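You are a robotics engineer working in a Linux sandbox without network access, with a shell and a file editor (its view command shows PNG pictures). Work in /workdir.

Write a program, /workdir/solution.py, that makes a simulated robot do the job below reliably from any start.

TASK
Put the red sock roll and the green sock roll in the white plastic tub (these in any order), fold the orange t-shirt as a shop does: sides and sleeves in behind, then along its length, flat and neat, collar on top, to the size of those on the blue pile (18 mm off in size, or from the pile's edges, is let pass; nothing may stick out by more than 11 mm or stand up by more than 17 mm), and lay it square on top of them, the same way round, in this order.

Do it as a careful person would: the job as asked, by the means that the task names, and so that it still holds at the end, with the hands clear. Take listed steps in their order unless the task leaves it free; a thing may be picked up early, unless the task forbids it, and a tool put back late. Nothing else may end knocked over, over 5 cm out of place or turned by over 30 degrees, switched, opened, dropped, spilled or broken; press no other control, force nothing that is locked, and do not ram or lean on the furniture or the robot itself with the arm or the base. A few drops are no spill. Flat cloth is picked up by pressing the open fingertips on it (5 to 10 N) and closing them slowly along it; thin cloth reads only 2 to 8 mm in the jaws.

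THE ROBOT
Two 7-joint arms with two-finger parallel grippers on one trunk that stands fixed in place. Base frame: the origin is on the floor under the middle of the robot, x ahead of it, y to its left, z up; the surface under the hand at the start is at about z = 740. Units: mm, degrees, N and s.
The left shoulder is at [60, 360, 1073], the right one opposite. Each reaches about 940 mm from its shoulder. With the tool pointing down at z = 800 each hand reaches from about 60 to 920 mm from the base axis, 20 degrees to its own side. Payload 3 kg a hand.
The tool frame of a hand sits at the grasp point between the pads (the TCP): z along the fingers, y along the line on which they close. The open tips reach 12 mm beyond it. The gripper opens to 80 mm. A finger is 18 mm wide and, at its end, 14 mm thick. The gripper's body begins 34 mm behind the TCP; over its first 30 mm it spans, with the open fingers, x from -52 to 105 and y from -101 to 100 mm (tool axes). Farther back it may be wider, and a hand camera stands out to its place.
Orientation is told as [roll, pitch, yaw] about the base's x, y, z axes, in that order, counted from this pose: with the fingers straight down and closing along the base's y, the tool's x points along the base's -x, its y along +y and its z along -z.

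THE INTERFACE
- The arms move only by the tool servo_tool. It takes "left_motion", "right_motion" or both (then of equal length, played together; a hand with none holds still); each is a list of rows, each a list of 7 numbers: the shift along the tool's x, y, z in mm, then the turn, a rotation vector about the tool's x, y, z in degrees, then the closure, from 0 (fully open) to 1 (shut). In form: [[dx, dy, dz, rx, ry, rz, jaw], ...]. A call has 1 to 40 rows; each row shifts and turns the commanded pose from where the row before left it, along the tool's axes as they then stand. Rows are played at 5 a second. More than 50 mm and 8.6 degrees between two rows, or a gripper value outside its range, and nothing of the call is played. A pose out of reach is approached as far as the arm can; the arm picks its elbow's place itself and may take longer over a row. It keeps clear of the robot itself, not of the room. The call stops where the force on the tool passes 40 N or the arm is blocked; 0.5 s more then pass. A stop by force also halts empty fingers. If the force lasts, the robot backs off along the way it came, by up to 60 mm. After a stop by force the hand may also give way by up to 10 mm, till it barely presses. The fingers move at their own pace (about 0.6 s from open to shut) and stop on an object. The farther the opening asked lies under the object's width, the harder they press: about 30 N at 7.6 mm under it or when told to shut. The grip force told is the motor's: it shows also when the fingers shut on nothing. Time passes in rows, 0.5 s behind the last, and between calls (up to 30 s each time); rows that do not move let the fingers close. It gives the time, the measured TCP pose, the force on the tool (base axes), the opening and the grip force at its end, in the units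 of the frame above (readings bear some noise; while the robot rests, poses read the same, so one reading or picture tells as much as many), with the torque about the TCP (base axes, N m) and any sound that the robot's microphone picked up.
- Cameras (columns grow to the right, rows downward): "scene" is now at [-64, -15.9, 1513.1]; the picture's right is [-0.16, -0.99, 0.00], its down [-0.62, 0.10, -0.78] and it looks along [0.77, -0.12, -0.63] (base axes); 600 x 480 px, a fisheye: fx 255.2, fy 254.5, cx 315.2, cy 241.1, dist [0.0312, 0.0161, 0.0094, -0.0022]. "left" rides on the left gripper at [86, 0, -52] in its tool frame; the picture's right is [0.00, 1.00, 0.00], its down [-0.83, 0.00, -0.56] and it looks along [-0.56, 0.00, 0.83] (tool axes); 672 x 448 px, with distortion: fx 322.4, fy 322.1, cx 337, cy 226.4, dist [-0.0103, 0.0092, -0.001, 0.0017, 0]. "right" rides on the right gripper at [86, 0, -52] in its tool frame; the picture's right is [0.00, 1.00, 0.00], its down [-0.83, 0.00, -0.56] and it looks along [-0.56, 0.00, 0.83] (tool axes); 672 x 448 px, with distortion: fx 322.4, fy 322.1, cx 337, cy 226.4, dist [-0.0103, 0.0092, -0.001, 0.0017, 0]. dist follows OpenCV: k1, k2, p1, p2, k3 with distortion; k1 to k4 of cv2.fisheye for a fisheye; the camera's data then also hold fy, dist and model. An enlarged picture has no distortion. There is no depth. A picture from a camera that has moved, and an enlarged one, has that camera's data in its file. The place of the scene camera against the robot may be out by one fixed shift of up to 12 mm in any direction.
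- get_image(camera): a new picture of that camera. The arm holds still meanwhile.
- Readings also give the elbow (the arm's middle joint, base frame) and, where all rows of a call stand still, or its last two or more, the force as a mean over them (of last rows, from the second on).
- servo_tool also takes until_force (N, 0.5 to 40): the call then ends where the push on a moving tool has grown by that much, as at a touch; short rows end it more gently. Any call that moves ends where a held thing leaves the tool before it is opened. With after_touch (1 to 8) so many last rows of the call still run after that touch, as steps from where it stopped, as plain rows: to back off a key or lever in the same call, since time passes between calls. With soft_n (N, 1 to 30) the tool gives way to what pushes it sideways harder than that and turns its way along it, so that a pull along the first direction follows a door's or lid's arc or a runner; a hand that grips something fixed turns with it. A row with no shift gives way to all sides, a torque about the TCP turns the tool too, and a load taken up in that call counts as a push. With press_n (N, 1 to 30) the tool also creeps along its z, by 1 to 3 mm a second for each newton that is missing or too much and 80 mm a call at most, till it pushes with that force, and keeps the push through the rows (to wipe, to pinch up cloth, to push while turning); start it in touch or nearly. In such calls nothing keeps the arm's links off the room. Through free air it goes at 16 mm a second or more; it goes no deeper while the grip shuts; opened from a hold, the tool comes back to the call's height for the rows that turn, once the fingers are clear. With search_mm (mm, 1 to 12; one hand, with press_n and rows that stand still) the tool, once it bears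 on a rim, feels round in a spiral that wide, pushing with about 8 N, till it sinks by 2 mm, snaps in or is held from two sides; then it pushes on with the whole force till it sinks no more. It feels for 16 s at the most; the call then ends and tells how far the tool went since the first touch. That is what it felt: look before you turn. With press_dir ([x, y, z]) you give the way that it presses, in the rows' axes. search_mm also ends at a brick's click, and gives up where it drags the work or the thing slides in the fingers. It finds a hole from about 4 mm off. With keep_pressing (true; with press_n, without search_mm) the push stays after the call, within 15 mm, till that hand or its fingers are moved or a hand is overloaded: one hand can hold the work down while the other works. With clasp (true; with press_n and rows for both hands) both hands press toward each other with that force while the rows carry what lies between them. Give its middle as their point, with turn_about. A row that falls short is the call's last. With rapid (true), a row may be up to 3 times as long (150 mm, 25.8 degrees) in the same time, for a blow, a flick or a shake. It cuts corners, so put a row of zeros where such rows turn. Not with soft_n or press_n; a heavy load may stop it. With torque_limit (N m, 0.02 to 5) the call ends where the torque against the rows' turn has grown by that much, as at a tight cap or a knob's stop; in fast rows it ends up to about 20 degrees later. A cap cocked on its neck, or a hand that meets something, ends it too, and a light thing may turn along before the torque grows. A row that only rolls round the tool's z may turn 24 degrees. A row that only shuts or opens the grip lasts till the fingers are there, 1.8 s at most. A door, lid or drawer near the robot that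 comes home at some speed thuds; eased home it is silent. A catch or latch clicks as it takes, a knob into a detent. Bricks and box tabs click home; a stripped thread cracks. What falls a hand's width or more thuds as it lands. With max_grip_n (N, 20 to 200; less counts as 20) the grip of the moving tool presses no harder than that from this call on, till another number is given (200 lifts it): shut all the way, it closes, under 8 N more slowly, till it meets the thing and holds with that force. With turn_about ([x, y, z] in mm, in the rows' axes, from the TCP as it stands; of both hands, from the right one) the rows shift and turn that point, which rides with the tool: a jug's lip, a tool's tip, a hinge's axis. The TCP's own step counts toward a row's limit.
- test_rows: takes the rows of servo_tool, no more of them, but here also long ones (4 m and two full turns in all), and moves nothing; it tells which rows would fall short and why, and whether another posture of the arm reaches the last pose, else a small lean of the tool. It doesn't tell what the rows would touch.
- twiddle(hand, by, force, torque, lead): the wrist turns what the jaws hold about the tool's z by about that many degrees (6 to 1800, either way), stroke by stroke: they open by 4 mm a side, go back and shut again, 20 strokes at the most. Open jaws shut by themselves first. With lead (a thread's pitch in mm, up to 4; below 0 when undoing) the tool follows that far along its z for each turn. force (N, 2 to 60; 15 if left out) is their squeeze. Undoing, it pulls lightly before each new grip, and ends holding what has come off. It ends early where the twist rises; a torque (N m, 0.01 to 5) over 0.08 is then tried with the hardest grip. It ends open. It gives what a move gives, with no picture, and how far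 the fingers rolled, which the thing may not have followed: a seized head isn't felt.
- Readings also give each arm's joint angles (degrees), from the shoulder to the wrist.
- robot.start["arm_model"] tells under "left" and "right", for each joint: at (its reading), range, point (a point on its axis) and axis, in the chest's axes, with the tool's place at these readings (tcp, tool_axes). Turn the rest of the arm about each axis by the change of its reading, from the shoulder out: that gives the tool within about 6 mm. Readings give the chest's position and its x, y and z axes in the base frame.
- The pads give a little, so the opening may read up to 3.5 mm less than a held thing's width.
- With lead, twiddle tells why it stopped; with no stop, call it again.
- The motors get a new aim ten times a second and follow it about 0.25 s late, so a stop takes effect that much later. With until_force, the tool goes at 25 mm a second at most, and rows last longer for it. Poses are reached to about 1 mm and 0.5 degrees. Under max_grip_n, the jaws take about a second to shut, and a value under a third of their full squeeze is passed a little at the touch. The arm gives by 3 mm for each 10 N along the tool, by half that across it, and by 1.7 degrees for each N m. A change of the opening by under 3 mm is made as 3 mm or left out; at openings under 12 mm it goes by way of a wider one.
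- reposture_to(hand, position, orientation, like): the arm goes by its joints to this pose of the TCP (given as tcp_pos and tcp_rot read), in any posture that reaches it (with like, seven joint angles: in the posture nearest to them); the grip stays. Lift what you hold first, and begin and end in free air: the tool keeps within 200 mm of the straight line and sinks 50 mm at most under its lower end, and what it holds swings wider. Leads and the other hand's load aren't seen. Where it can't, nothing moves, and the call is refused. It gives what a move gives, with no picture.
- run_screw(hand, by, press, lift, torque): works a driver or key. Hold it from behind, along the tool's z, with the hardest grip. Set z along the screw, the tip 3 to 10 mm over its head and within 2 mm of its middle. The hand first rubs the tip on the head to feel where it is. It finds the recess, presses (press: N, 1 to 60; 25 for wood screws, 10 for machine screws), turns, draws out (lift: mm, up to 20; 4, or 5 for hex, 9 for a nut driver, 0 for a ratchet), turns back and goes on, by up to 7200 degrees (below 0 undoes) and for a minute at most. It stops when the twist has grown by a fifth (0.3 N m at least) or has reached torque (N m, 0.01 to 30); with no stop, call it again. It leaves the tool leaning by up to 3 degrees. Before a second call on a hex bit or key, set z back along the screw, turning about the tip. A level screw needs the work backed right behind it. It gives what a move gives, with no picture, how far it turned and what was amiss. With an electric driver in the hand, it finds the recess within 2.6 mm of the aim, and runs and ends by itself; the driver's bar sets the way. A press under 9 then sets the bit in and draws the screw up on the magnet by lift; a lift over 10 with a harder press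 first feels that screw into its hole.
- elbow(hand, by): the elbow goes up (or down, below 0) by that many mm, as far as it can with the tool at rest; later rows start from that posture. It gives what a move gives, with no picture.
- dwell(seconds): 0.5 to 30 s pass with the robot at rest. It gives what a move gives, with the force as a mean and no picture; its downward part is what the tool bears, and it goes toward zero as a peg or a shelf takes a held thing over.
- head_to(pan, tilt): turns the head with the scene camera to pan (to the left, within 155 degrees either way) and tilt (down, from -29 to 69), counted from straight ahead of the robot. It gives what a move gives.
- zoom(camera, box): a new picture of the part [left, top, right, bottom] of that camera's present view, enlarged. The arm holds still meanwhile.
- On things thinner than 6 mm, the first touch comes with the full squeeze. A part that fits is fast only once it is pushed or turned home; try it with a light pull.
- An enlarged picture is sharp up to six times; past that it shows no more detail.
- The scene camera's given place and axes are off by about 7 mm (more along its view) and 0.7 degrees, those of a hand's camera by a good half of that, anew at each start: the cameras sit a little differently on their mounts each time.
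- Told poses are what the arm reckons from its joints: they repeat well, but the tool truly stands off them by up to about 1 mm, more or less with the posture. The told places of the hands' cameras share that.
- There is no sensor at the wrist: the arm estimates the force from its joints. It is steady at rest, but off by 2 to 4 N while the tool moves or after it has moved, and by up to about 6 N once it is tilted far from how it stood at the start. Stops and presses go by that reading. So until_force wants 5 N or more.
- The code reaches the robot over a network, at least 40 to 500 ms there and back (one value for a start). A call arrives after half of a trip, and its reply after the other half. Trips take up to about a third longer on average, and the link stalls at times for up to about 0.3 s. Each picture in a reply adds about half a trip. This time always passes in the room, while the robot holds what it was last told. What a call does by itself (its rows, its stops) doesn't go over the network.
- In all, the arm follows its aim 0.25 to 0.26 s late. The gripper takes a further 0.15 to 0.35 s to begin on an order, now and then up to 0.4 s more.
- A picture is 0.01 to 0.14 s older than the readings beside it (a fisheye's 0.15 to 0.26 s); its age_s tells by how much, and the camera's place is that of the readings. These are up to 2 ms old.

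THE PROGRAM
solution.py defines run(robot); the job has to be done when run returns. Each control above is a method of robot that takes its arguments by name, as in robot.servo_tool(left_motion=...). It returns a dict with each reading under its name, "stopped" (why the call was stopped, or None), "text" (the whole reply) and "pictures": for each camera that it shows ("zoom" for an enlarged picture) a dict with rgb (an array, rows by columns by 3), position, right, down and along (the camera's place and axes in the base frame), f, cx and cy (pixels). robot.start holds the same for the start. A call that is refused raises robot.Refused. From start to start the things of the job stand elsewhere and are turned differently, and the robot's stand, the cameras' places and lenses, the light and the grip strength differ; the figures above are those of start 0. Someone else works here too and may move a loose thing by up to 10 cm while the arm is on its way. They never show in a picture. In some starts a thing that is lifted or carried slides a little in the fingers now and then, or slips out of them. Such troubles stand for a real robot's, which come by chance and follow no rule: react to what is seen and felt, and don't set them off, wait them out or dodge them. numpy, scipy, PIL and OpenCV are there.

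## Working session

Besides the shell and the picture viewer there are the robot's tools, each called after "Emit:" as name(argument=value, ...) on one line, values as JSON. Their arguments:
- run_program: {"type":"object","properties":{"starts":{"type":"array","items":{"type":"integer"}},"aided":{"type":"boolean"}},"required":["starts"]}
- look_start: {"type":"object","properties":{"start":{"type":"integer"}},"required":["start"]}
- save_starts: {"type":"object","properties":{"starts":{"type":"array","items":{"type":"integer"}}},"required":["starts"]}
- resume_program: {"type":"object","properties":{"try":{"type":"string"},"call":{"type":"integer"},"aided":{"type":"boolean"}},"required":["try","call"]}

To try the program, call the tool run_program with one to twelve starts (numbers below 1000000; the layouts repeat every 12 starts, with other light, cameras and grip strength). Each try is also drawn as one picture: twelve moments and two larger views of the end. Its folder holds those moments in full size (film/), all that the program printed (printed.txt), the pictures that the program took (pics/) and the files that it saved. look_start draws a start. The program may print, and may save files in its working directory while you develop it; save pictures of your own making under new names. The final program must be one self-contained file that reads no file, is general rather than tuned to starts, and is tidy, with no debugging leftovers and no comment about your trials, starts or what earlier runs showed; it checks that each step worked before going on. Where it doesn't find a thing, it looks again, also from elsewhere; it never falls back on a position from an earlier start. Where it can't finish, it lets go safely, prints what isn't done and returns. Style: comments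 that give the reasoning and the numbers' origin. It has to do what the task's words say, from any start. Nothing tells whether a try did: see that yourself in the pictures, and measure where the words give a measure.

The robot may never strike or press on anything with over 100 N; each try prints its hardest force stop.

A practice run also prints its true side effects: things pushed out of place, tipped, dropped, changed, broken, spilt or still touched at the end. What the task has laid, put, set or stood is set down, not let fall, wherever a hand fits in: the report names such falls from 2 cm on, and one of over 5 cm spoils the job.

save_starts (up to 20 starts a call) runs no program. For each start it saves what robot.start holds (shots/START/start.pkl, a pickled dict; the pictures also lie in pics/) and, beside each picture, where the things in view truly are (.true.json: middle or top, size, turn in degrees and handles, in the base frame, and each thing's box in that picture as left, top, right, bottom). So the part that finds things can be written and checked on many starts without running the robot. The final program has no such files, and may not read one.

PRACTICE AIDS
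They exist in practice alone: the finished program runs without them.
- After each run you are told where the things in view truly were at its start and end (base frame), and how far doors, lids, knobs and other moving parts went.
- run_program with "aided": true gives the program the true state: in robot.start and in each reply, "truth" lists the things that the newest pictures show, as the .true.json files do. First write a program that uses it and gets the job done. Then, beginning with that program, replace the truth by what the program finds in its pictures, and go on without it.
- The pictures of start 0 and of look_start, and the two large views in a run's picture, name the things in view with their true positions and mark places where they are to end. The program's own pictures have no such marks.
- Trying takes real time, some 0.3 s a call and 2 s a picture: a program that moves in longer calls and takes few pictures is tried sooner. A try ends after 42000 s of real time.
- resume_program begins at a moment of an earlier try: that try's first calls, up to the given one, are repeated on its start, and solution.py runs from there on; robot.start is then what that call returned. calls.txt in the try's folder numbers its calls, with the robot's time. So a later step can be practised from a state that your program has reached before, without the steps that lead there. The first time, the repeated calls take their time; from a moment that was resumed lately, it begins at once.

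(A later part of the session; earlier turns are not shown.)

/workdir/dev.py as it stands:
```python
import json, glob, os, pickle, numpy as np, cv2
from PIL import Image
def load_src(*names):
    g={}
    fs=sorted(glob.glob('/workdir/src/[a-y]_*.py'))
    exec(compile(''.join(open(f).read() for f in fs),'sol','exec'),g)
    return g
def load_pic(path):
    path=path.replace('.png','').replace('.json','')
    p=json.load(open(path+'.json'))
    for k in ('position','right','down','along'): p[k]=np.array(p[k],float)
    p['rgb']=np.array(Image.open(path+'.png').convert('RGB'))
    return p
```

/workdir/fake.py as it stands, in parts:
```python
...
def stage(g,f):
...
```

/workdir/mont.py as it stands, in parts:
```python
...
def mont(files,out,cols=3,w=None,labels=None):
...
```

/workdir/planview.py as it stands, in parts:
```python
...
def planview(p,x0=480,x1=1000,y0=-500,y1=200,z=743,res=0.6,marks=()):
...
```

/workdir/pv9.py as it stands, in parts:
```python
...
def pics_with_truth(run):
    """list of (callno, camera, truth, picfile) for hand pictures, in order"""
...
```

```bash
cd /workdir; for n in 0 1 2 3 4 5 6 7 8 9 10 11; do echo "=== $n"; grep -vE "^  #" runs/011_start$n/log.txt | cut -c1-260; done
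```

```text
=== 0
variant 0 s 25.0
basket [787.8 361. ] -9.071495056152344 lane 134.0
sleeve [[635.9 -92.1] 43.7 m1.3] [[543.4 235.8] -12.1 m4.8]
spread [[743.  -95.5] 74.1 m1.1] [[ 725.1 -159. ] 69.9 m3.4] 367.152 0.084
TROUBLE the left hand cannot pinch at [778. 324.]
TROUBLE the basket was not found
=== 1
variant 1 s 25.0
basket [778.4 322.2] -4.398712158203125 lane 134.0
sleeve [[613.2 -96.8] 40.8 m1.5] [[916.6 320.7] -86.8 m4.6]
spread [[751.2 -99.3] 83.6 m1.0] [[ 751.4 -154. ] 79.8 m1.0] 378.081 0.078
TROUBLE the left hand cannot pinch at [720. 330.]
TROUBLE the basket was not found
=== 2
variant 2 r 25.0
basket [1049.5  210.8] 0.0 lane 125.0
sleeve [[616.6 -94.4] 39.5 m1.0] [[549.9 238.8] -16.9 m4.5]
spread [[ 742.3 -117.9] 84.7 m0.9] [[ 714.6 -133.3] 74.3 m1.4] 423.796 0.075
near fold [[ 687.1 -129.9] 89.9 m1.6] [-105.1 -109.3] [183.1 168.2] 0.082
strip [694.7 112.9] -88.781 490.964 253.092 [ -94.  -109.7] [121.6 122.9] [215.6 232.5] -0.025
TROUBLE a move was cut short: stopped in row 4 (left hand): the arm was blocked (arm near the other arm); the commanded pose is now the measured one
TROUBLE a move was cut short: stopped in row 4 (left hand): the arm was blocked (arm near the other arm); the commanded pose is now the measured one
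=== 3
variant 3 s 12.0
basket [1048.7  299.2] 0.0 lane 134.0
sleeve [[607.8 -88.2] 38.4 m1.8] [[545.5 243.2] -17.1 m5.0]
spread [[ 739.7 -112.3] 83.4 m0.9] [[ 722.9 -119.8] 76.7 m0.8] 426.857 0.076
near fold [[ 645.3 -124.2] 87.4 m1.0] [-100.4 -126.8] [174.9 164.3] 0.086
strip [680.7 120. ] -88.172 495.004 262.846 [-118.7 -102.8] [124.5 123.6] [243.2 226.5] -0.84
TROUBLE the sides are not folded as they should be
TROUBLE the basket was not found
=== 4
variant 4 s 12.0
basket [1049.5  230.5] -1.6365814208984375 lane 134.0
sleeve [[612.  -99.1] 40.5 m1.5] [[541.2 228.6] -16.1 m5.1]
spread [[ 743.6 -112.7] 85.5 m1.2] [[ 719.2 -127.3] 77.0 m1.3] 422.273 0.082
near fold [[ 645.5 -123.7] 86.4 m1.2] [ -90.8 -131.3] [177.8 162.1] 0.087
strip [679.3 121.6] -89.599 491.547 274.472 [-134.5 -127.1] [127.7 125.4] [262.2 252.5] -0.077
TROUBLE the sides are not folded as they should be
back {'basket': (array([724.1, 254.5]), -11.082565307617188), 'pile': (array([ 674.8, -483.6]), -4.830413818359375), 'tub': (array([ 946.4, -405.1]), 83.9909896850586), 'red sock roll': (array([ 610.4, -291.4]), 71.56504821777344), 'green sock roll': (array([ 
=== 5
variant 5 r 12.0
basket [1050.   232.5] -0.66619873046875 lane 134.0
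sleeve [[629.2 -97.6] 42.1 m1.3] [[548.8 221.8] -13.4 m4.4]
spread [[ 733.7 -114.8] 81.4 m1.1] [[ 709.9 -122.4] 73.6 m0.8] 426.483 0.062
near fold [[ 687.  -120.2] 90.2 m1.2] [ -94.2 -114.3] [182.7 169.6] 0.078
strip [675.9 120.5] -86.657 492.282 259.858 [-131.1  -66.1] [122.9 123.1] [254.  189.2] 0.518
TROUBLE the sides are not folded as they should be
TROUBLE the basket was not found
=== 6
variant 6 s 38.0
basket [753.1 580.6] 14.588918685913086 lane 165.75
sleeve [[702.1 -80.2] 60.6 m5.1] [[522.1 192.4] 7.0 m5.6]
opening the shirt: the right hand cannot pinch at [812. -96.]
sleeve [[638.2 -28.4] 44.3 m1.8] [[537.7 273.2] -7.5 m4.8]
spread [[757.8 -80.8] 88.8 m0.9] [[ 825.9 -104.7] 58.6 m6.1] 510.372 0.056
TROUBLE the shirt does not lie open
back {'basket': (array([704. , 519.5]), 10.619654655456543), 'pile': (array([ 696.2, -219. ]), 0.0), 'tub': (array([ 934.5, -175.9]), -82.56859254837036), 'red sock roll': (array([633.2, -39.8]), -90.0), 'green sock roll': (array([756.6, -30.2]), 66.8014068603
=== 7
variant 7 s 38.0
basket [1045.8  300. ] 0.0 lane 134.0
sleeve [[619.7 -87.5] 39.6 m1.0] [[552.2 241.8] -16.4 m4.4]
spread [[ 744.  -108.9] 84.0 m1.4] [[ 713.2 -120.6] 74.4 m1.8] 425.036 0.084
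near fold [[ 644.9 -121.7] 85.4 m1.1] [-104.6  -85. ] [177.7 162.1] 0.083
TROUBLE a pinch caught no cloth
=== 8
variant 8 r 38.0
basket [1049.5  412.5] 0.0 lane 134.0
sleeve [[1034.4 -293.8] 79.8 m6.7] [[810.5 726.4] 243.3 m6.0]
sleeve [[667.9  11.9] -6.8 m5.5] [[711.8 150.9] -23.5 m4.6]
sleeve [[ 581.  -111.4] 17.6 m4.6] [[639.1 220.7] -37.6 m1.3]
TROUBLE the shirt could not be opened out
=== 9
variant 9 s 25.0
basket [1047.2  329.2] 0.0 lane 134.0
sleeve [[610.1 -93.3] 39.9 m2.0] [[547.4 233.7] -17.7 m5.1]
spread [[ 750.7 -112. ] 86.0 m1.2] [[ 726.4 -126.3] 77.1 m1.2] 423.587 0.073
near fold [[ 652.9 -123. ] 88.1 m1.3] [-102.3 -117.4] [180.3 165.7] 0.081
strip [691.5 122.8] -88.935 489.384 279.37 [-140.1 -126.9] [134.6 135.6] [274.7 262.5] -0.083
TROUBLE the sides are not folded as they should be
TROUBLE the basket was not found
=== 10
variant 10 s 25.0
basket [1050.4  448.1] 0.3350592255592346 lane 134.0
sleeve [[556.2 -17.4] 23.3 m3.9] [[567.1 227.1] -29.2 m4.5]
sleeve [[ 759.6 -171.8] 55.3 m3.3] [[863.4 203.7] -85.8 m4.2]
spread [[982.1 370.1] 112.2 m6.8] [[ 840.5 -135.6] 87.0 m6.4] 111.715 -0.004
TROUBLE the shirt does not lie open
TROUBLE the basket was not found
=== 11
variant 11 r 25.0
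basket [1049.5  204.8] 0.0 lane 125.0
sleeve [[634.7 -94.3] 44.5 m1.5] [[537.5 231.8] -11.3 m4.9]
spread [[ 739.8 -102.3] 70.9 m1.1] [[ 724.8 -114.5] 65.1 m2.0] 418.809 0.099
near fold [[ 678.4 -133.7] 88.6 m1.2] [-128.4  -78.4] [184.8 186.1] 0.089
TROUBLE the near side is not folded as it should be
back {'basket': (array([726.5, 214.6]), -3.5447616577148438), 'pile': (array([ 677.6, -510.3]), 0.9877604842185974), 'tub': (array([ 939.6, -437.1]), -83.51692628860474), 'red sock roll': (array([ 611.5, -329.3]), 63.43495178222656), 'green sock roll': (array(
```

```bash
cd /workdir; cat pv9.py planview.py mont.py; ls runs/011_start2/pics | head -80; grep -nE "^  #" runs/011_start2/log.txt | sed -n 60,130p | cut -c1-230
```

```text
from planview import *
from mont import mont
import re,glob,ast
def pics_with_truth(run):
    """list of (callno, camera, truth, picfile) for hand pictures, in order"""
    files=sorted(f for f in glob.glob(run+'/pics/*.png') if not os.path.basename(f).startswith('000'))
    out=[];k=0
    for l in open(run+'/log.txt'):
        m=re.match(r'\s+#(\d+) (get_i|zoom)\S* .*w=\d+ (\w+)( TRUTH (\[.*\]\]))?',l)
        if m:
            out.append((int(m[1]),m[3] if m[2]!='zoom' else 'zoom',ast.literal_eval(m[5]) if m[5] else None,files[k])); k+=1
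    return out
if __name__=='__main__':
    ims=[];lab=[]
    for s in (0,1,2,4,5,6,8,9):
        for n,c,t,f in pics_with_truth('runs/009_start%d'%s):
            if c=='left' and t and 850<max(p[2] for p in t)<920:
                ims.append(planview(load_pic(f),520,860,-300,200,res=0.8,marks=t)); lab.append('%d #%d'%(s,n)); break
    mont(ims,'view/a.png',3,labels=lab)
from dev import *
import sys
g=load_src(); project=g['project']
def planview(p,x0=480,x1=1000,y0=-500,y1=200,z=743,res=0.6,marks=()):
    xs=np.arange(x1,x0,-res); ys=np.arange(y1,y0,-res)
    G=np.stack(np.broadcast_arrays(xs[:,None],ys[None,:],z),-1)
    u,v=project(p,G); im=cv2.remap(p['rgb'],u.astype(np.float32),v.astype(np.float32),cv2.INTER_CUBIC)
    for x in range(int(np.ceil(x0/50)*50),int(x1),50):
        r=int((x1-x)/res); cv2.line(im,(0,r),(12,r),(255,255,255),1); cv2.putText(im,str(x),(14,r+4),0,0.4,(255,255,255),1)
        for y in range(int(np.ceil(y0/50)*50),int(y1),50): cv2.circle(im,(int((y1-y)/res),r),1,(255,255,255),-1)
    for y in range(int(np.ceil(y0/50)*50),int(y1),50):
        c=int((y1-y)/res); cv2.line(im,(c,0),(c,12),(255,255,255),1); cv2.putText(im,str(y),(c-12,24),0,0.4,(255,255,255),1)
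    for k,m in enumerate(marks):
        c=(int((y1-m[1])/res),int((x1-m[0])/res)); cv2.circle(im,c,4,(0,0,255),1); cv2.putText(im,'ABCDN'[k%5],(c[0]+5,c[1]),0,0.5,(0,0,255),1)
    return im
import sys
from PIL import Image, ImageDraw
def mont(files,out,cols=3,w=None,labels=None):
    ims=[Image.open(f).convert('RGB') if isinstance(f,str) else Image.fromarray(f) for f in files]
    if w: ims=[i.resize((w,int(i.height*w/i.width)),Image.LANCZOS) for i in ims]
    W=max(i.width for i in ims);H=max(i.height for i in ims)
    rows=(len(ims)+cols-1)//cols
    M=Image.new('RGB',(W*cols,H*rows))
    for k,i in enumerate(ims):
        M.paste(i,((k%cols)*W,(k//cols)*H))
        t=labels[k] if labels else (files[k].split('/')[-1] if isinstance(files[k],str) else str(k))
        ImageDraw.Draw(M).text(((k%cols)*W+3,(k//cols)*H+3),t,fill=(255,255,0))
    M.save(out)
if __name__=='__main__':
    mont(sys.argv[4:],sys.argv[1],int(sys.argv[2]),int(sys.argv[3]) or None)
000_left.json
000_left.png
000_right.json
000_right.png
000_scene.json
000_scene.png
003_left.json
003_left.png
006_left.json
006_left.png
008_left.json
008_left.png
011_right.json
011_right.png
013_right.json
013_right.png
016_right.json
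016_right.png
019_left.json
019_left.png
020_right.json
020_right.png
022_right.json
022_right.png
024_right.json
024_right.png
027_right.json
027_right.png
035_right.json
035_right.png
043_right.json
043_right.png
046_right.json
046_right.png
048_right.json
048_right.png
056_right.json
056_right.png
064_right.json
064_right.png
066_left.json
066_left.png
072_left.json
072_left.png
079_left.json
079_left.png
085_left.json
085_left.png
091_left.json
091_left.png
093_left.json
093_left.png
095_right.json
095_right.png
102_left.json
102_left.png
111_right.json
111_right.png
120_left.json
120_left.png
121_zoom.json
121_zoom.png
129_left.json
129_left.png
130_zoom.json
130_zoom.png
138_left.json
138_left.png
139_zoom.json
139_zoom.png
141_right.json
141_right.png
147_right.json
147_right.png
151_zoom.json
151_zoom.png
61:  #60 servo t=128.6(+2.4) w=1744 8r  L[ 666  239 1114][  0 -14   0] w80.0 F[ 1 -1  0] 
62:  #61 get_i t=128.6(+0.0) w=1747 left TRUTH [[727, -139, 749], [719, -11, 759], [672, -196, 746], [768, -134, 741], [620, -83, 746]] top 801 open 0.24
63:  #62 servo t=131.1(+2.5) w=1755 6r  L[728 202 867][  0 -18   1] w80.0 F[1 0 0] 
64:  #63 servo t=132.9(+1.8) w=1761 5r  L[729 202 789][  0 -18   1] w80.0 F[2 0 2] 
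65:  #64 servo t=134.6(+1.7) w=1767 10r  L[781 213 789][  0 -18   0] w80.0 F[ 1 -1  1] stopped in row 6 (left hand): the force on the tool passed its limit at 45 N (the readings are from after the stop); the commanded pose is now 
66:  #65 servo t=137.0(+2.4) w=1774 8r  L[ 666  240 1114][  0 -14   0] w80.0 F[2 0 0] 
67:  #66 get_i t=137.0(+0.0) w=1777 left TRUTH [[727, -139, 749], [719, -11, 759], [672, -196, 746], [768, -134, 741], [620, -83, 746]] top 801 open 0.24
68:  #67 servo t=139.4(+2.4) w=1784 6r  L[762 206 867][  0 -18   1] w80.0 F[ 2 -2  1] 
69:  #68 servo t=141.2(+1.8) w=1790 5r  L[765 205 790][  0 -18   0] w80.0 F[ 1 -1  1] 
70:  #69 servo t=143.7(+2.5) w=1800 9r  L[876 241 788][  0 -18   0] w80.0 F[ 1  0 -1] 
71:  #70 servo t=146.4(+2.7) w=1809 9r  L[ 665  241 1115][  0 -14   0] w80.0 F[1 0 0] 
72:  #71 get_i t=146.4(+0.0) w=1811 left TRUTH [[727, -139, 749], [719, -11, 759], [672, -196, 746], [768, -134, 741], [620, -83, 746]] top 801 open 0.24
73:  #72 servo t=148.3(+1.9) w=1817 3r  L[ 672  250 1115][ 0 10  0] w80.0 F[2 1 1] 
74:  #73 get_i t=148.3(+0.0) w=1819 left TRUTH [[727, -139, 749], [719, -11, 759], [672, -196, 746], [768, -134, 741], [620, -83, 746]] top 801 open 0.24
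76:  #74 servo t=151.5(+3.2) w=1828 10r  R[ 672 -120 1115][ 0 10  0] w79.8 F[ 1  1 -1] 
77:  #75 get_i t=151.5(+0.0) w=1830 right TRUTH [[727, -139, 749], [719, -11, 759], [672, -196, 746], [768, -134, 741], [620, -83, 746]] top 801 open 0.24
78:  #76 servo t=156.2(+4.7) w=1868 17r  R[ 666 -182  760][  0   0 104] w45.8 F[0 0 1] 
79:  #77 servo t=160.8(+4.6) w=2091 8r press_n R[ 667 -182  755][  0   0 103] w4.4 F[0 1 7] 
80:  #78 servo t=169.2(+8.4) w=2431 38r  L[ 501  540 1043][0 0 0] w80.0 F[1 0 0] R[ 600 -211 1008][ 0  0 55] w4.2 F[0 0 0] 
81:  #79 servo t=171.9(+2.7) w=2560 10r  L[ 672  151 1114][ 0 10  0] w80.0 F[1 2 0] 
82:  #80 get_i t=171.9(+0.0) w=2573 left TRUTH [[647, 145, 743], [624, -14, 770], [590, -225, 997], [743, -7, 741], [602, -159, 759]] top 1013 open 0.27
83:  #81 servo t=176.9(+5.0) w=2763 18r  L[641 122 760][   0    0 -111] w45.0 F[1 1 1] 
84:  #82 servo t=180.9(+4.0) w=2996 8r press_n L[641 122 755][   1    0 -111] w4.8 F[3 0 6] 
85:  #83 servo t=183.8(+2.9) w=3114 10r  L[ 721  258 1169][  0   0 -85] w4.8 F[2 0 0] R[ 720 -180 1172][ 0  0 85] w4.2 F[ 1 -1  0] 
86:  #84 servo t=186.3(+2.5) w=3187 9r until_force L[ 720  300 1172][  0   0 -85] w4.8 F[1 1 0] R[ 720 -219 1172][ 0  0 85] w4.2 F[ 1  0 -1] 
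87:  #85 servo t=192.6(+6.3) w=3368 23r  L[859 289 828][  3  -1 -85] w4.8 F[1 0 1] R[ 831 -160  872][-1  0 85] w48.0 F[ 1 -2 -2] 
88:  #86 servo t=195.8(+3.2) w=3469 11r  R[ 671  -32 1116][ 0 10  0] w80.0 F[ 1  0 -1] 
89:  #87 get_i t=195.8(+0.0) w=3479 right TRUTH [[860, 311, 818], [694, 134, 741], [839, -203, 742], [535, 184, 748], [629, -84, 742]] top 830 open 0.59
91:  #88 servo t=199.2(+3.4) w=3580 11r  R[578  26 760][ 0  0 40] w40.0 F[2 0 1] 
92:  #89 servo t=202.0(+2.8) w=3668 8r press_n R[579  26 754][ 0  0 40] w3.6 F[ 1 -2 11] 
93:  #90 servo t=205.3(+3.3) w=3765 12r  L[ 619  329 1221][  0   0 -85] w4.8 F[2 0 0] R[ 622  -80 1157][ 0  0 85] w3.4 F[2 0 0] 
94:  #91 servo t=206.5(+1.2) w=3805 2r until_force L[ 620  337 1222][  0   0 -85] w4.8 F[ 1  0 -1] R[ 620  -87 1162][ 0  0 85] w3.4 F[ 2  0 -2] 
95:  #92 servo t=213.6(+7.1) w=4107 26r  L[880 336 881][  8  -1 -85] w47.6 F[ 2 -1  1] R[830 -88 867][-6 -3 85] w48.4 F[ 2  0 -2] 
96:  #93 servo t=217.0(+3.4) w=4120 13r  L[ 670  106 1115][ 0 10  0] w77.6 F[2 0 1] R[ 500 -539 1043][0 0 0] w77.6 F[ 2 -1  1] 
97:  #94 get_i t=217.0(+0.0) w=4123 left TRUTH [[842, 349, 744], [672, 378, 745], [502, 27, 715], [736, 20, 746], [742, -104, 742]] top 776 open 0.73
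98:  #95 zoom t=217.0(+0.0) w=4127 scene TRUTH [[842, 349, 744], [672, 378, 745], [502, 27, 715], [736, 20, 746], [742, -104, 742]] top 776 open 0.73
100:  #96 servo t=222.1(+5.1) w=4153 17r  L[730 351 759][   0    0 -104] w39.8 F[ 1 -1  2] R[630 -60 760][ 0  0 77] w39.6 F[ 0 -1 -1] 
101:  #97 servo t=229.2(+7.1) w=4446 8r press_n L[731 350 755][   0    0 -104] w4.0 F[ 1 -1  8] R[631 -60 754][ 0  0 77] w4.0 F[1 1 8] 
102:  #98 servo t=236.6(+7.4) w=4733 32r  L[ 896  338 1128][ 24  -1 -90] w4.0 F[ 2 -1  0] R[ 894  -89 1127][-35 -10  93] w3.6 F[ 0  0 -2] 
103:  #99 servo t=243.0(+6.4) w=4918 26r  L[582 338 865][  0   0 -90] w16.0 F[ 1 -2  0] R[583 -87 864][ 0  0 90] w15.6 F[ 1  0 -2] 
104:  #100 servo t=246.2(+3.2) w=4928 11r  L[ 672  103 1114][ 0 10  0] w80.0 F[ 1 -1  2] R[ 501 -541 1040][0 0 0] w79.6 F[ 1 -2  1] 
105:  #101 get_i t=246.2(+0.0) w=4930 left TRUTH [[855, 362, 752], [577, 339, 741], [662, -39, 747], [948, -21, 746], [686, -116, 742]] top 773 open 0.77
106:  #102 zoom t=246.2(+0.0) w=4932 scene TRUTH [[855, 362, 752], [577, 339, 741], [662, -39, 747], [948, -21, 746], [686, -116, 742]] top 773 open 0.77
108:  #103 servo t=251.2(+5.0) w=4958 17r  L[798 352 764][  6  -8 -90] w39.8 F[ 1 -1  1] R[804 -83 762][ 0 -8 91] w39.6 F[ 1 -1 -1] 
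109:  #104 servo t=254.0(+2.8) w=5055 8r press_n L[800 350 756][  6  -8 -90] w0.0 F[-1  0  9] R[805 -81 755][ 0 -8 91] w3.6 F[-2 -1  9] 
110:  #105 servo t=255.8(+1.8) w=5161 2r  L[798 349 760][  6  -8 -90] w46.0 F[ 1 -1  0] 
111:  #106 servo t=261.1(+5.3) w=5386 10r press_n L[800 349 756][  6  -8 -90] w3.2 F[-1  0  7] 
112:  #107 servo t=267.3(+6.2) w=5584 24r  L[803 348 864][  8   0 -90] w16.2 F[1 0 1] R[807 -80 863][-8  0 90] w15.6 F[ 2 -2 -1] 
113:  #108 servo t=270.7(+3.4) w=5594 13r  L[ 674  104 1116][ 0 10  0] w80.0 F[1 2 1] R[ 500 -541 1042][0 0 0] w79.6 F[ 0 -1  0] 
114:  #109 get_i t=270.7(+0.0) w=5595 left TRUTH [[760, 356, 742], [579, 341, 742], [664, -41, 745], [691, -34, 742], [704, -119, 742]] top 772 open 0.61
115:  #110 zoom t=270.7(+0.0) w=5598 scene TRUTH [[760, 356, 742], [579, 341, 742], [664, -41, 745], [691, -34, 742], [704, -119, 742]] top 772 open 0.61
117:  #111 servo t=273.1(+2.4) w=5603 4r  R[ 672 -526 1116][0 6 0] w79.6 F[-1 -2 -1] 
118:  #112 get_i t=273.1(+0.0) w=5604 right TRUTH [[760, 356, 742], [579, 341, 742], [664, -41, 745], [691, -34, 742], [704, -119, 742]] top 772 open 0.61
119:  #113 servo t=276.3(+3.2) w=5613 10r  R[ 655 -659  866][  0 -15  80] w79.6 F[1 1 0] 
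120:  #114 servo t=278.3(+2.0) w=5620 6r  R[ 656 -660  762][  0 -15  79] w79.6 F[ 0 -1  0] 
121:  #115 servo t=282.2(+3.9) w=5637 16r  R[ 659 -387  762][  0 -15  86] w79.6 F[1 1 0] 
122:  #116 servo t=285.8(+3.6) w=5648 14r  R[ 672 -261 1115][0 6 0] w79.6 F[ 1 -2  2] 
123:  #117 get_i t=285.8(+0.0) w=5649 right TRUTH [[760, 356, 742], [579, 341, 742], [664, -41, 745], [691, -34, 742], [704, -119, 742]] top 772 open 0.61
124:  #118 servo t=292.1(+6.3) w=5670 22r  L[804 225 927][   0    0 -179] w39.0 F[2 0 2] R[589 -39 927][  0 -20   1] w40.2 F[ 0 -2  1] 
125:  #119 servo t=294.1(+2.0) w=5678 8r  L[803 171 882][   0    0 -179] w39.0 F[ 2 -1  1] R[599  34 884][  0 -20   1] w40.2 F[ 4 -2 -1] stopped in row 4 (left hand): the arm was blocked (arm near the other arm); the commanded pos
127:  #120 zoom t=294.1(+0.0) w=5681 scene TRUTH [[760, 356, 742], [579, 341, 742], [664, -41, 745], [691, -34, 742], [704, -119, 742]] top 772 open 0.61
128:  #121 servo t=296.0(+1.9) w=5686 23r  L[814 174 884][   0    0 -164] w47.0 F[2 0 1] stopped in row 4 (left hand): the arm was blocked (arm near the other arm); the commanded pose is now the measured one
```

```bash
cd /workdir; cat > stage.py <<'E'
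"""python3 stage.py RUN key starts... : plan views of the picture logged just before the note line `key`"""
from pv9 import *
import sys
def before(run,key):
    pics=pics_with_truth(run); last=None; out=[]; k=0
    for l in open(run+'/log.txt'):
        m=re.match(r'\s+#(\d+) (get_i|zoom)',l)
        if m:
            if m[2]=='get_i': last=pics[k]
            k+=1
        elif l.startswith(key): out.append(last)
    return out
if __name__=='__main__':
    ims=[];lab=[]
    for s in sys.argv[3:]:
        for n,c,t,f in before('runs/%s_start%s'%(sys.argv[1],s),sys.argv[2]):
            ims.append(planview(load_pic(f),480,980,-200,440,res=1.0,marks=t or ())); lab.append('s%s #%d'%(s,n))
    mont(ims,'view/a.png',3,labels=lab)
E
python3 stage.py 011 spread 0 1 2 3 4 5 7 9 11
```

```text
(no output)
```

View /workdir/view/a.png

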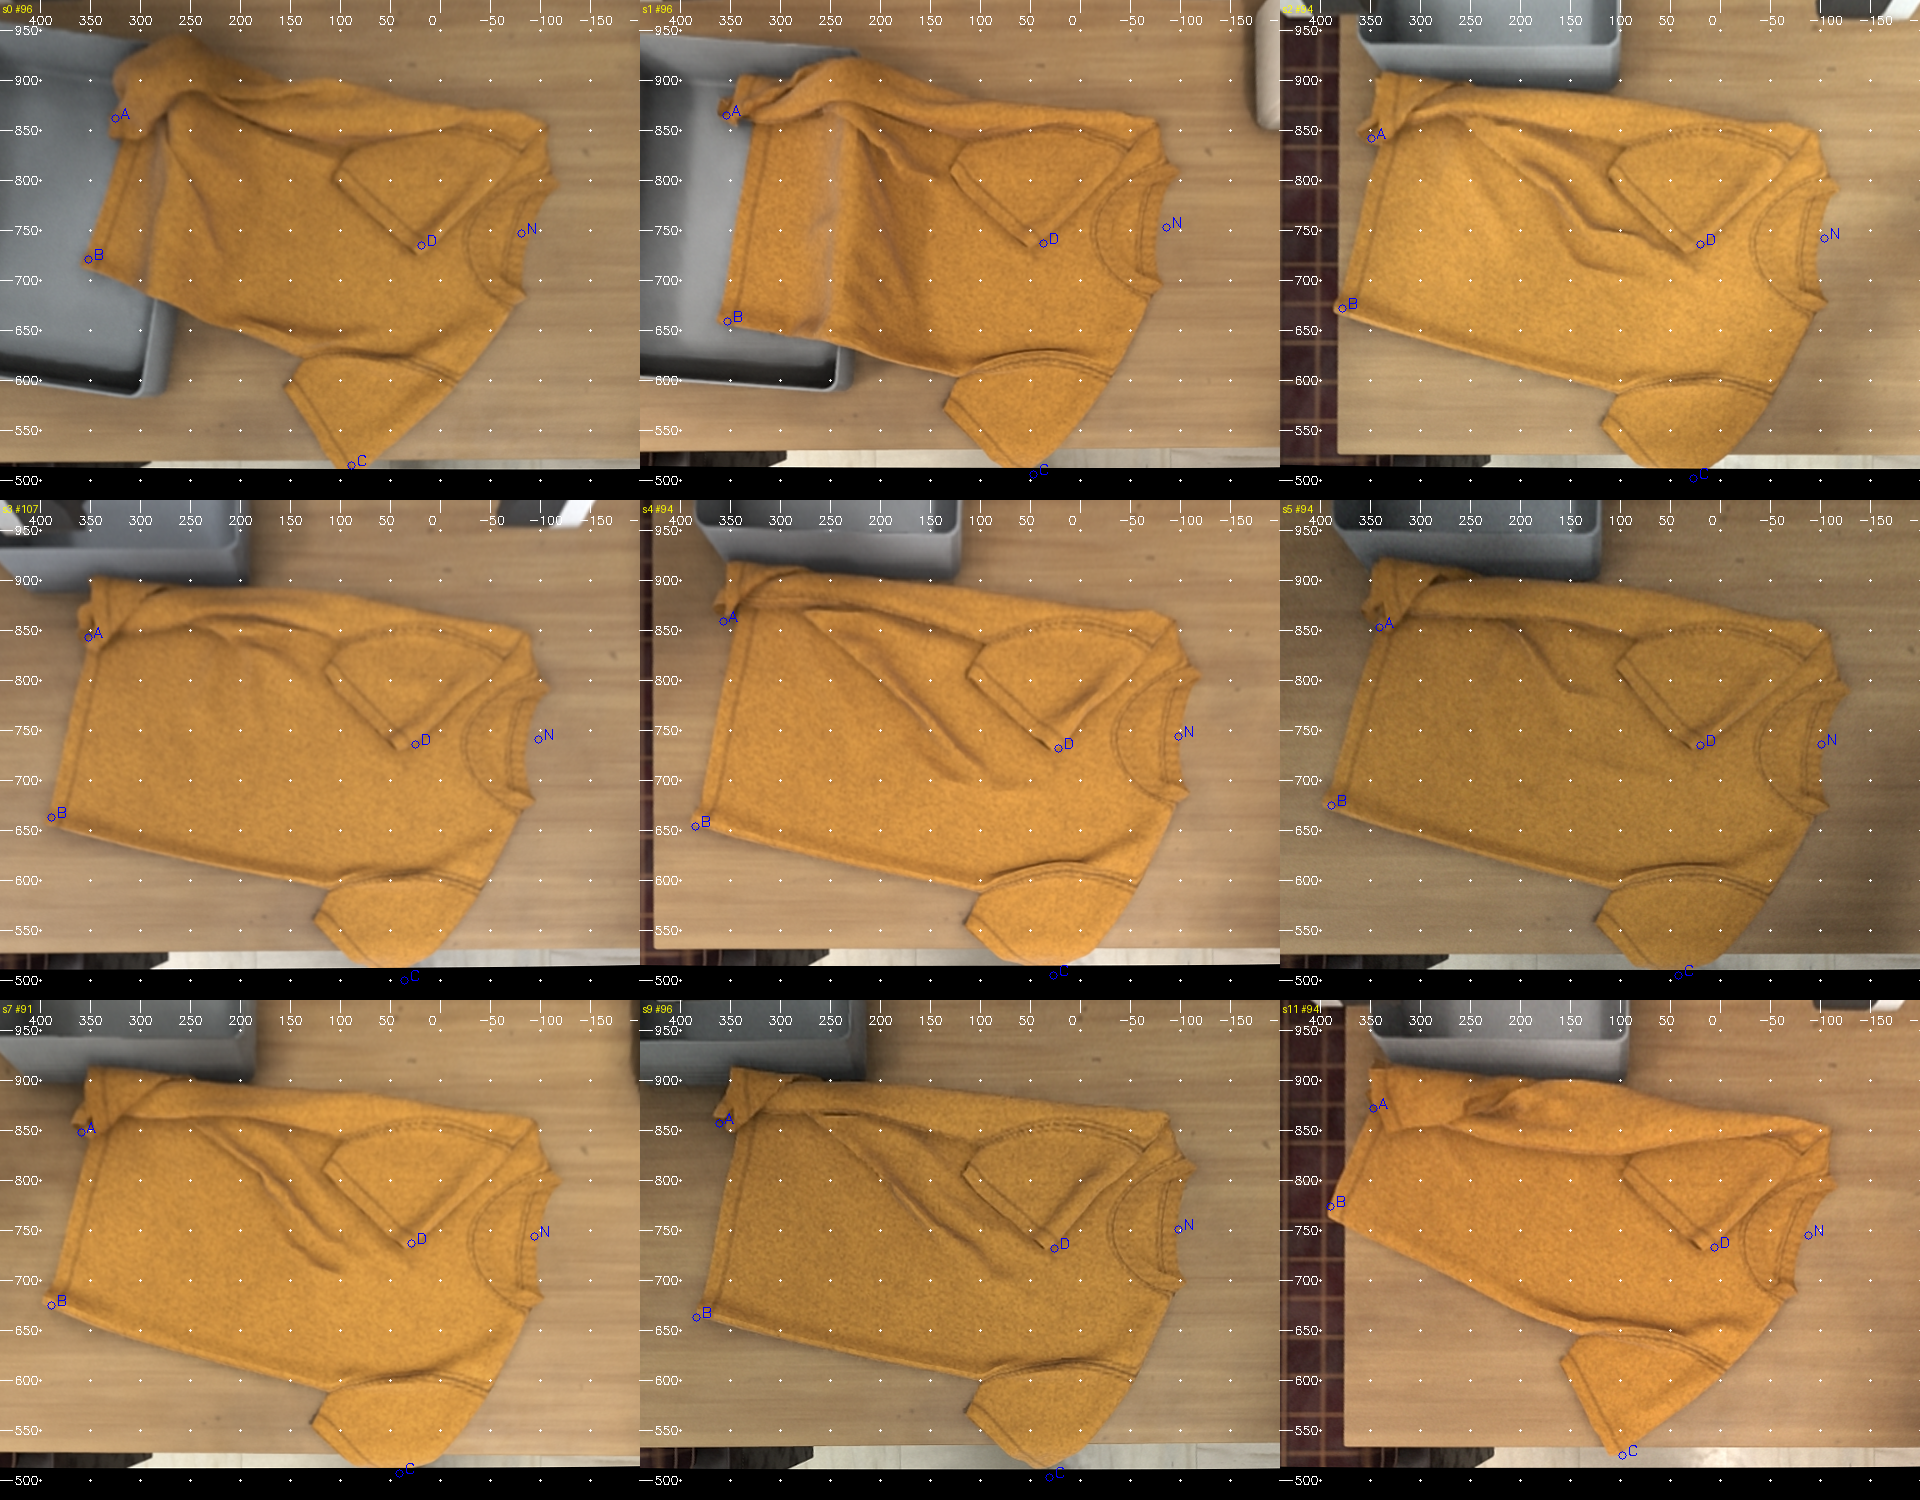

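```bash
cd /workdir; python3 stage.py 011 "near fold" 2 3 4 5 7 9 11; cp view/a.png view/b.png; python3 stage.py 011 strip 2 3 4 5 9
```

```text
(no output)
```

View /workdir/view/b.png

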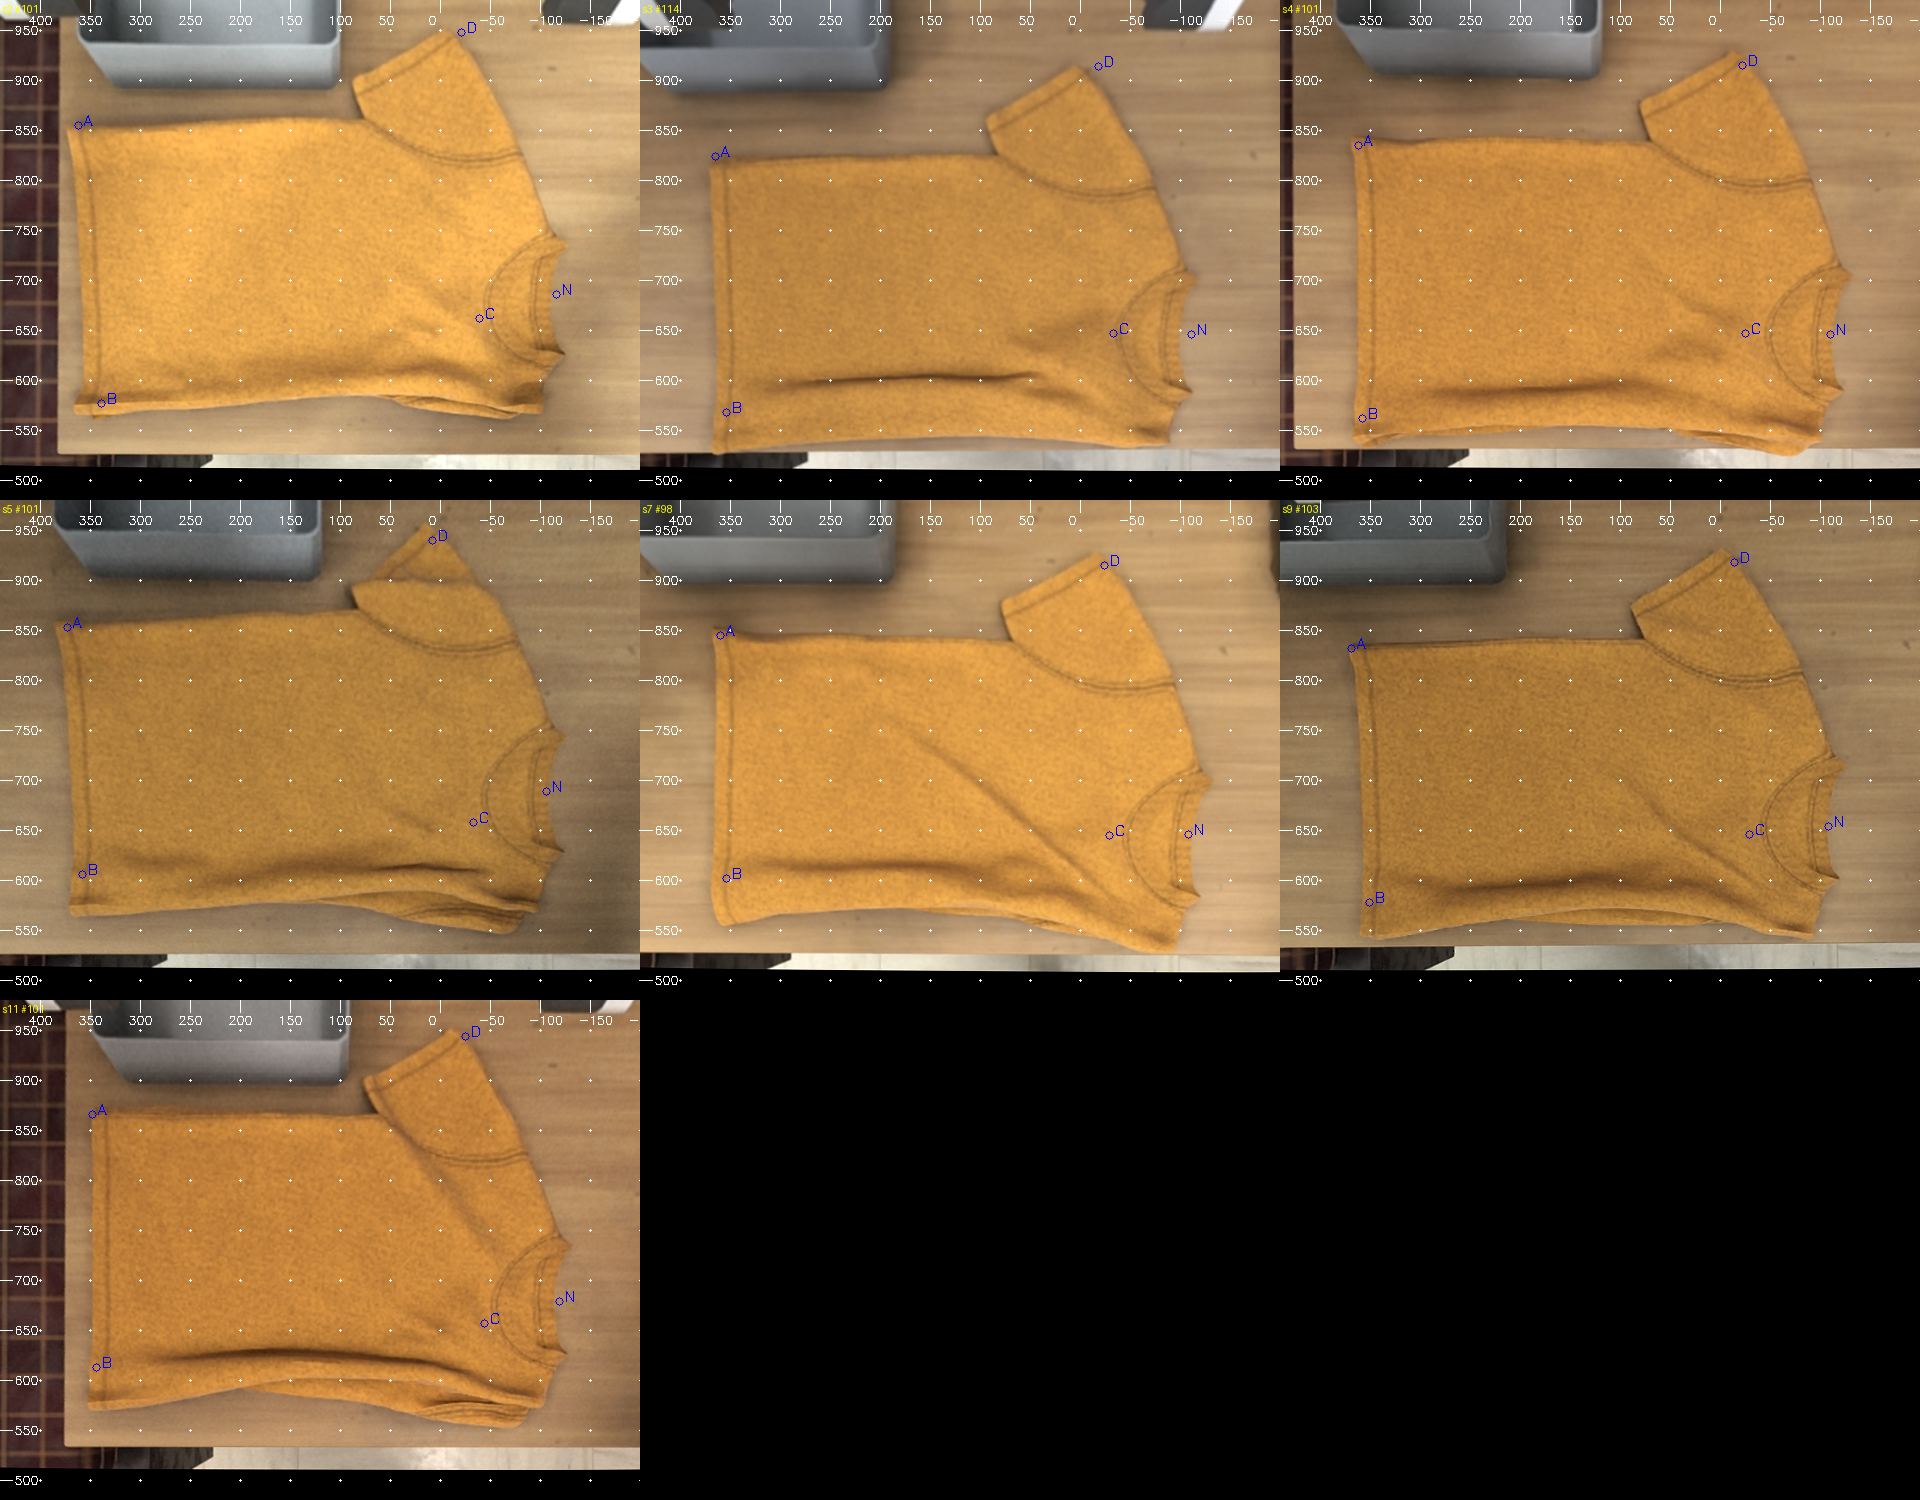

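View /workdir/view/a.png

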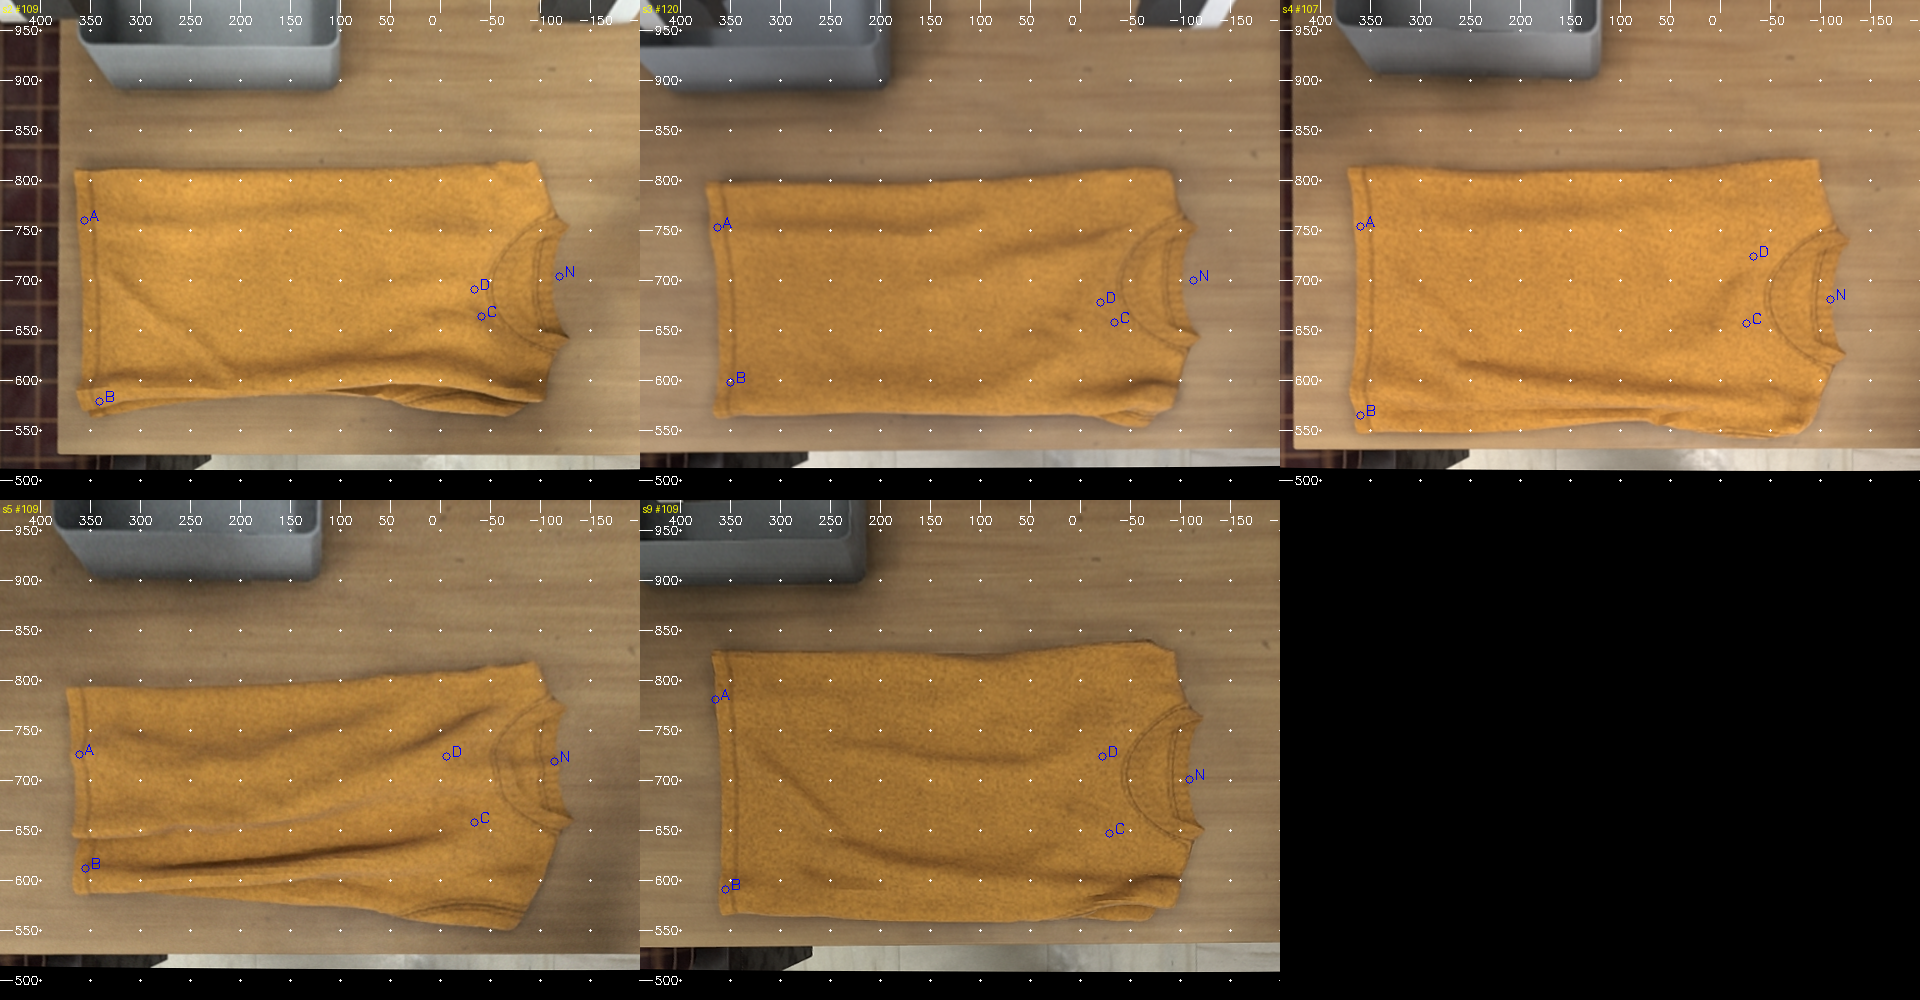

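```bash
cd /workdir; for n in 2 3 4 5 7 9 11; do echo "== $n $(head -3 runs/011_start$n/log.txt | grep variant)"; grep -E "zoom.*TRUTH" runs/011_start$n/log.txt | sed 's/.*TRUTH//' | head -3; done; python3 - <<'E'
from pv9 import *
ims=[];lab=[]
for s in (2,3,4,5,9,7):
    z=[(n,f) for n,c,t,f in pics_with_truth('runs/011_start%d'%s) if c=='zoom']
    for n,f in z[1:3]:
        ims.append(f); lab.append('s%d #%d'%(s,n))
mont(ims,'view/a.png',3,w=640,labels=lab)
E
```

```text
== 2 variant 2 r 25.0
 [[842, 349, 744], [672, 378, 745], [502, 27, 715], [736, 20, 746], [742, -104, 742]] top 776 open 0.73
 [[855, 362, 752], [577, 339, 741], [662, -39, 747], [948, -21, 746], [686, -116, 742]] top 773 open 0.77
 [[760, 356, 742], [579, 341, 742], [664, -41, 745], [691, -34, 742], [704, -119, 742]] top 772 open 0.61
== 3 variant 3 s 12.0
 [[843, 352, 746], [663, 389, 742], [500, 36, 712], [736, 25, 750], [741, -98, 742]] top 776 open 0.75
 [[824, 365, 745], [568, 354, 742], [647, -33, 741], [914, -18, 744], [646, -111, 742]] top 764 open 0.79
 [[753, 363, 742], [598, 350, 742], [658, -34, 741], [678, -20, 742], [700, -113, 742]] top 768 open 0.63
== 4 variant 4 s 12.0
 [[859, 357, 745], [654, 385, 748], [505, 27, 706], [732, 22, 751], [744, -98, 742]] top 771 open 0.76
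 [[835, 362, 753], [562, 358, 742], [647, -25, 741], [915, -22, 745], [646, -110, 742]] top 767 open 0.80
 [[754, 360, 742], [565, 360, 742], [657, -26, 741], [724, -33, 748], [681, -110, 742]] top 766 open 0.66
== 5 variant 5 r 12.0
 [[853, 341, 746], [675, 389, 745], [505, 42, 710], [735, 20, 751], [736, -101, 742]] top 779 open 0.74
 [[853, 373, 755], [606, 358, 742], [658, -33, 741], [940, 8, 744], [689, -106, 742]] top 773 open 0.78
 [[726, 361, 743], [612, 355, 742], [658, -34, 741], [724, -6, 741], [719, -114, 747]] top 776 open 0.58
== 7 variant 7 s 38.0
 [[848, 359, 743], [675, 389, 752], [507, 41, 710], [737, 29, 751], [744, -94, 742]] top 777 open 0.74
 [[845, 360, 755], [602, 354, 742], [645, -29, 741], [915, -24, 744], [646, -108, 742]] top 775 open 0.76
 [[894, 337, 755], [636, 351, 742], [648, -25, 741], [906, -40, 744], [663, -109, 742]] top 774 open 0.77
== 9 variant 9 s 25.0
 [[857, 361, 742], [663, 384, 748], [503, 31, 716], [732, 26, 748], [751, -98, 742]] top 779 open 0.74
 [[832, 369, 752], [578, 351, 742], [646, -29, 741], [918, -14, 747], [654, -108, 742]] top 774 open 0.79
 [[781, 365, 742], [591, 355, 741], [647, -29, 741], [724, -22, 745], [701, -109, 742]] top 769 open 0.69
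== 11 variant 11 r 25.0
 [[872, 347, 748], [774, 390, 738], [525, 98, 745], [733, 6, 751], [745, -88, 742]] top 789 open 0.63
 [[866, 348, 746], [613, 344, 744], [657, -44, 743], [944, -25, 748], [679, -119, 742]] top 774 open 0.80
 [[866, 348, 746], [613, 344, 744], [657, -44, 743], [944, -25, 748], [679, -119, 742]] top 774 open 0.80
```

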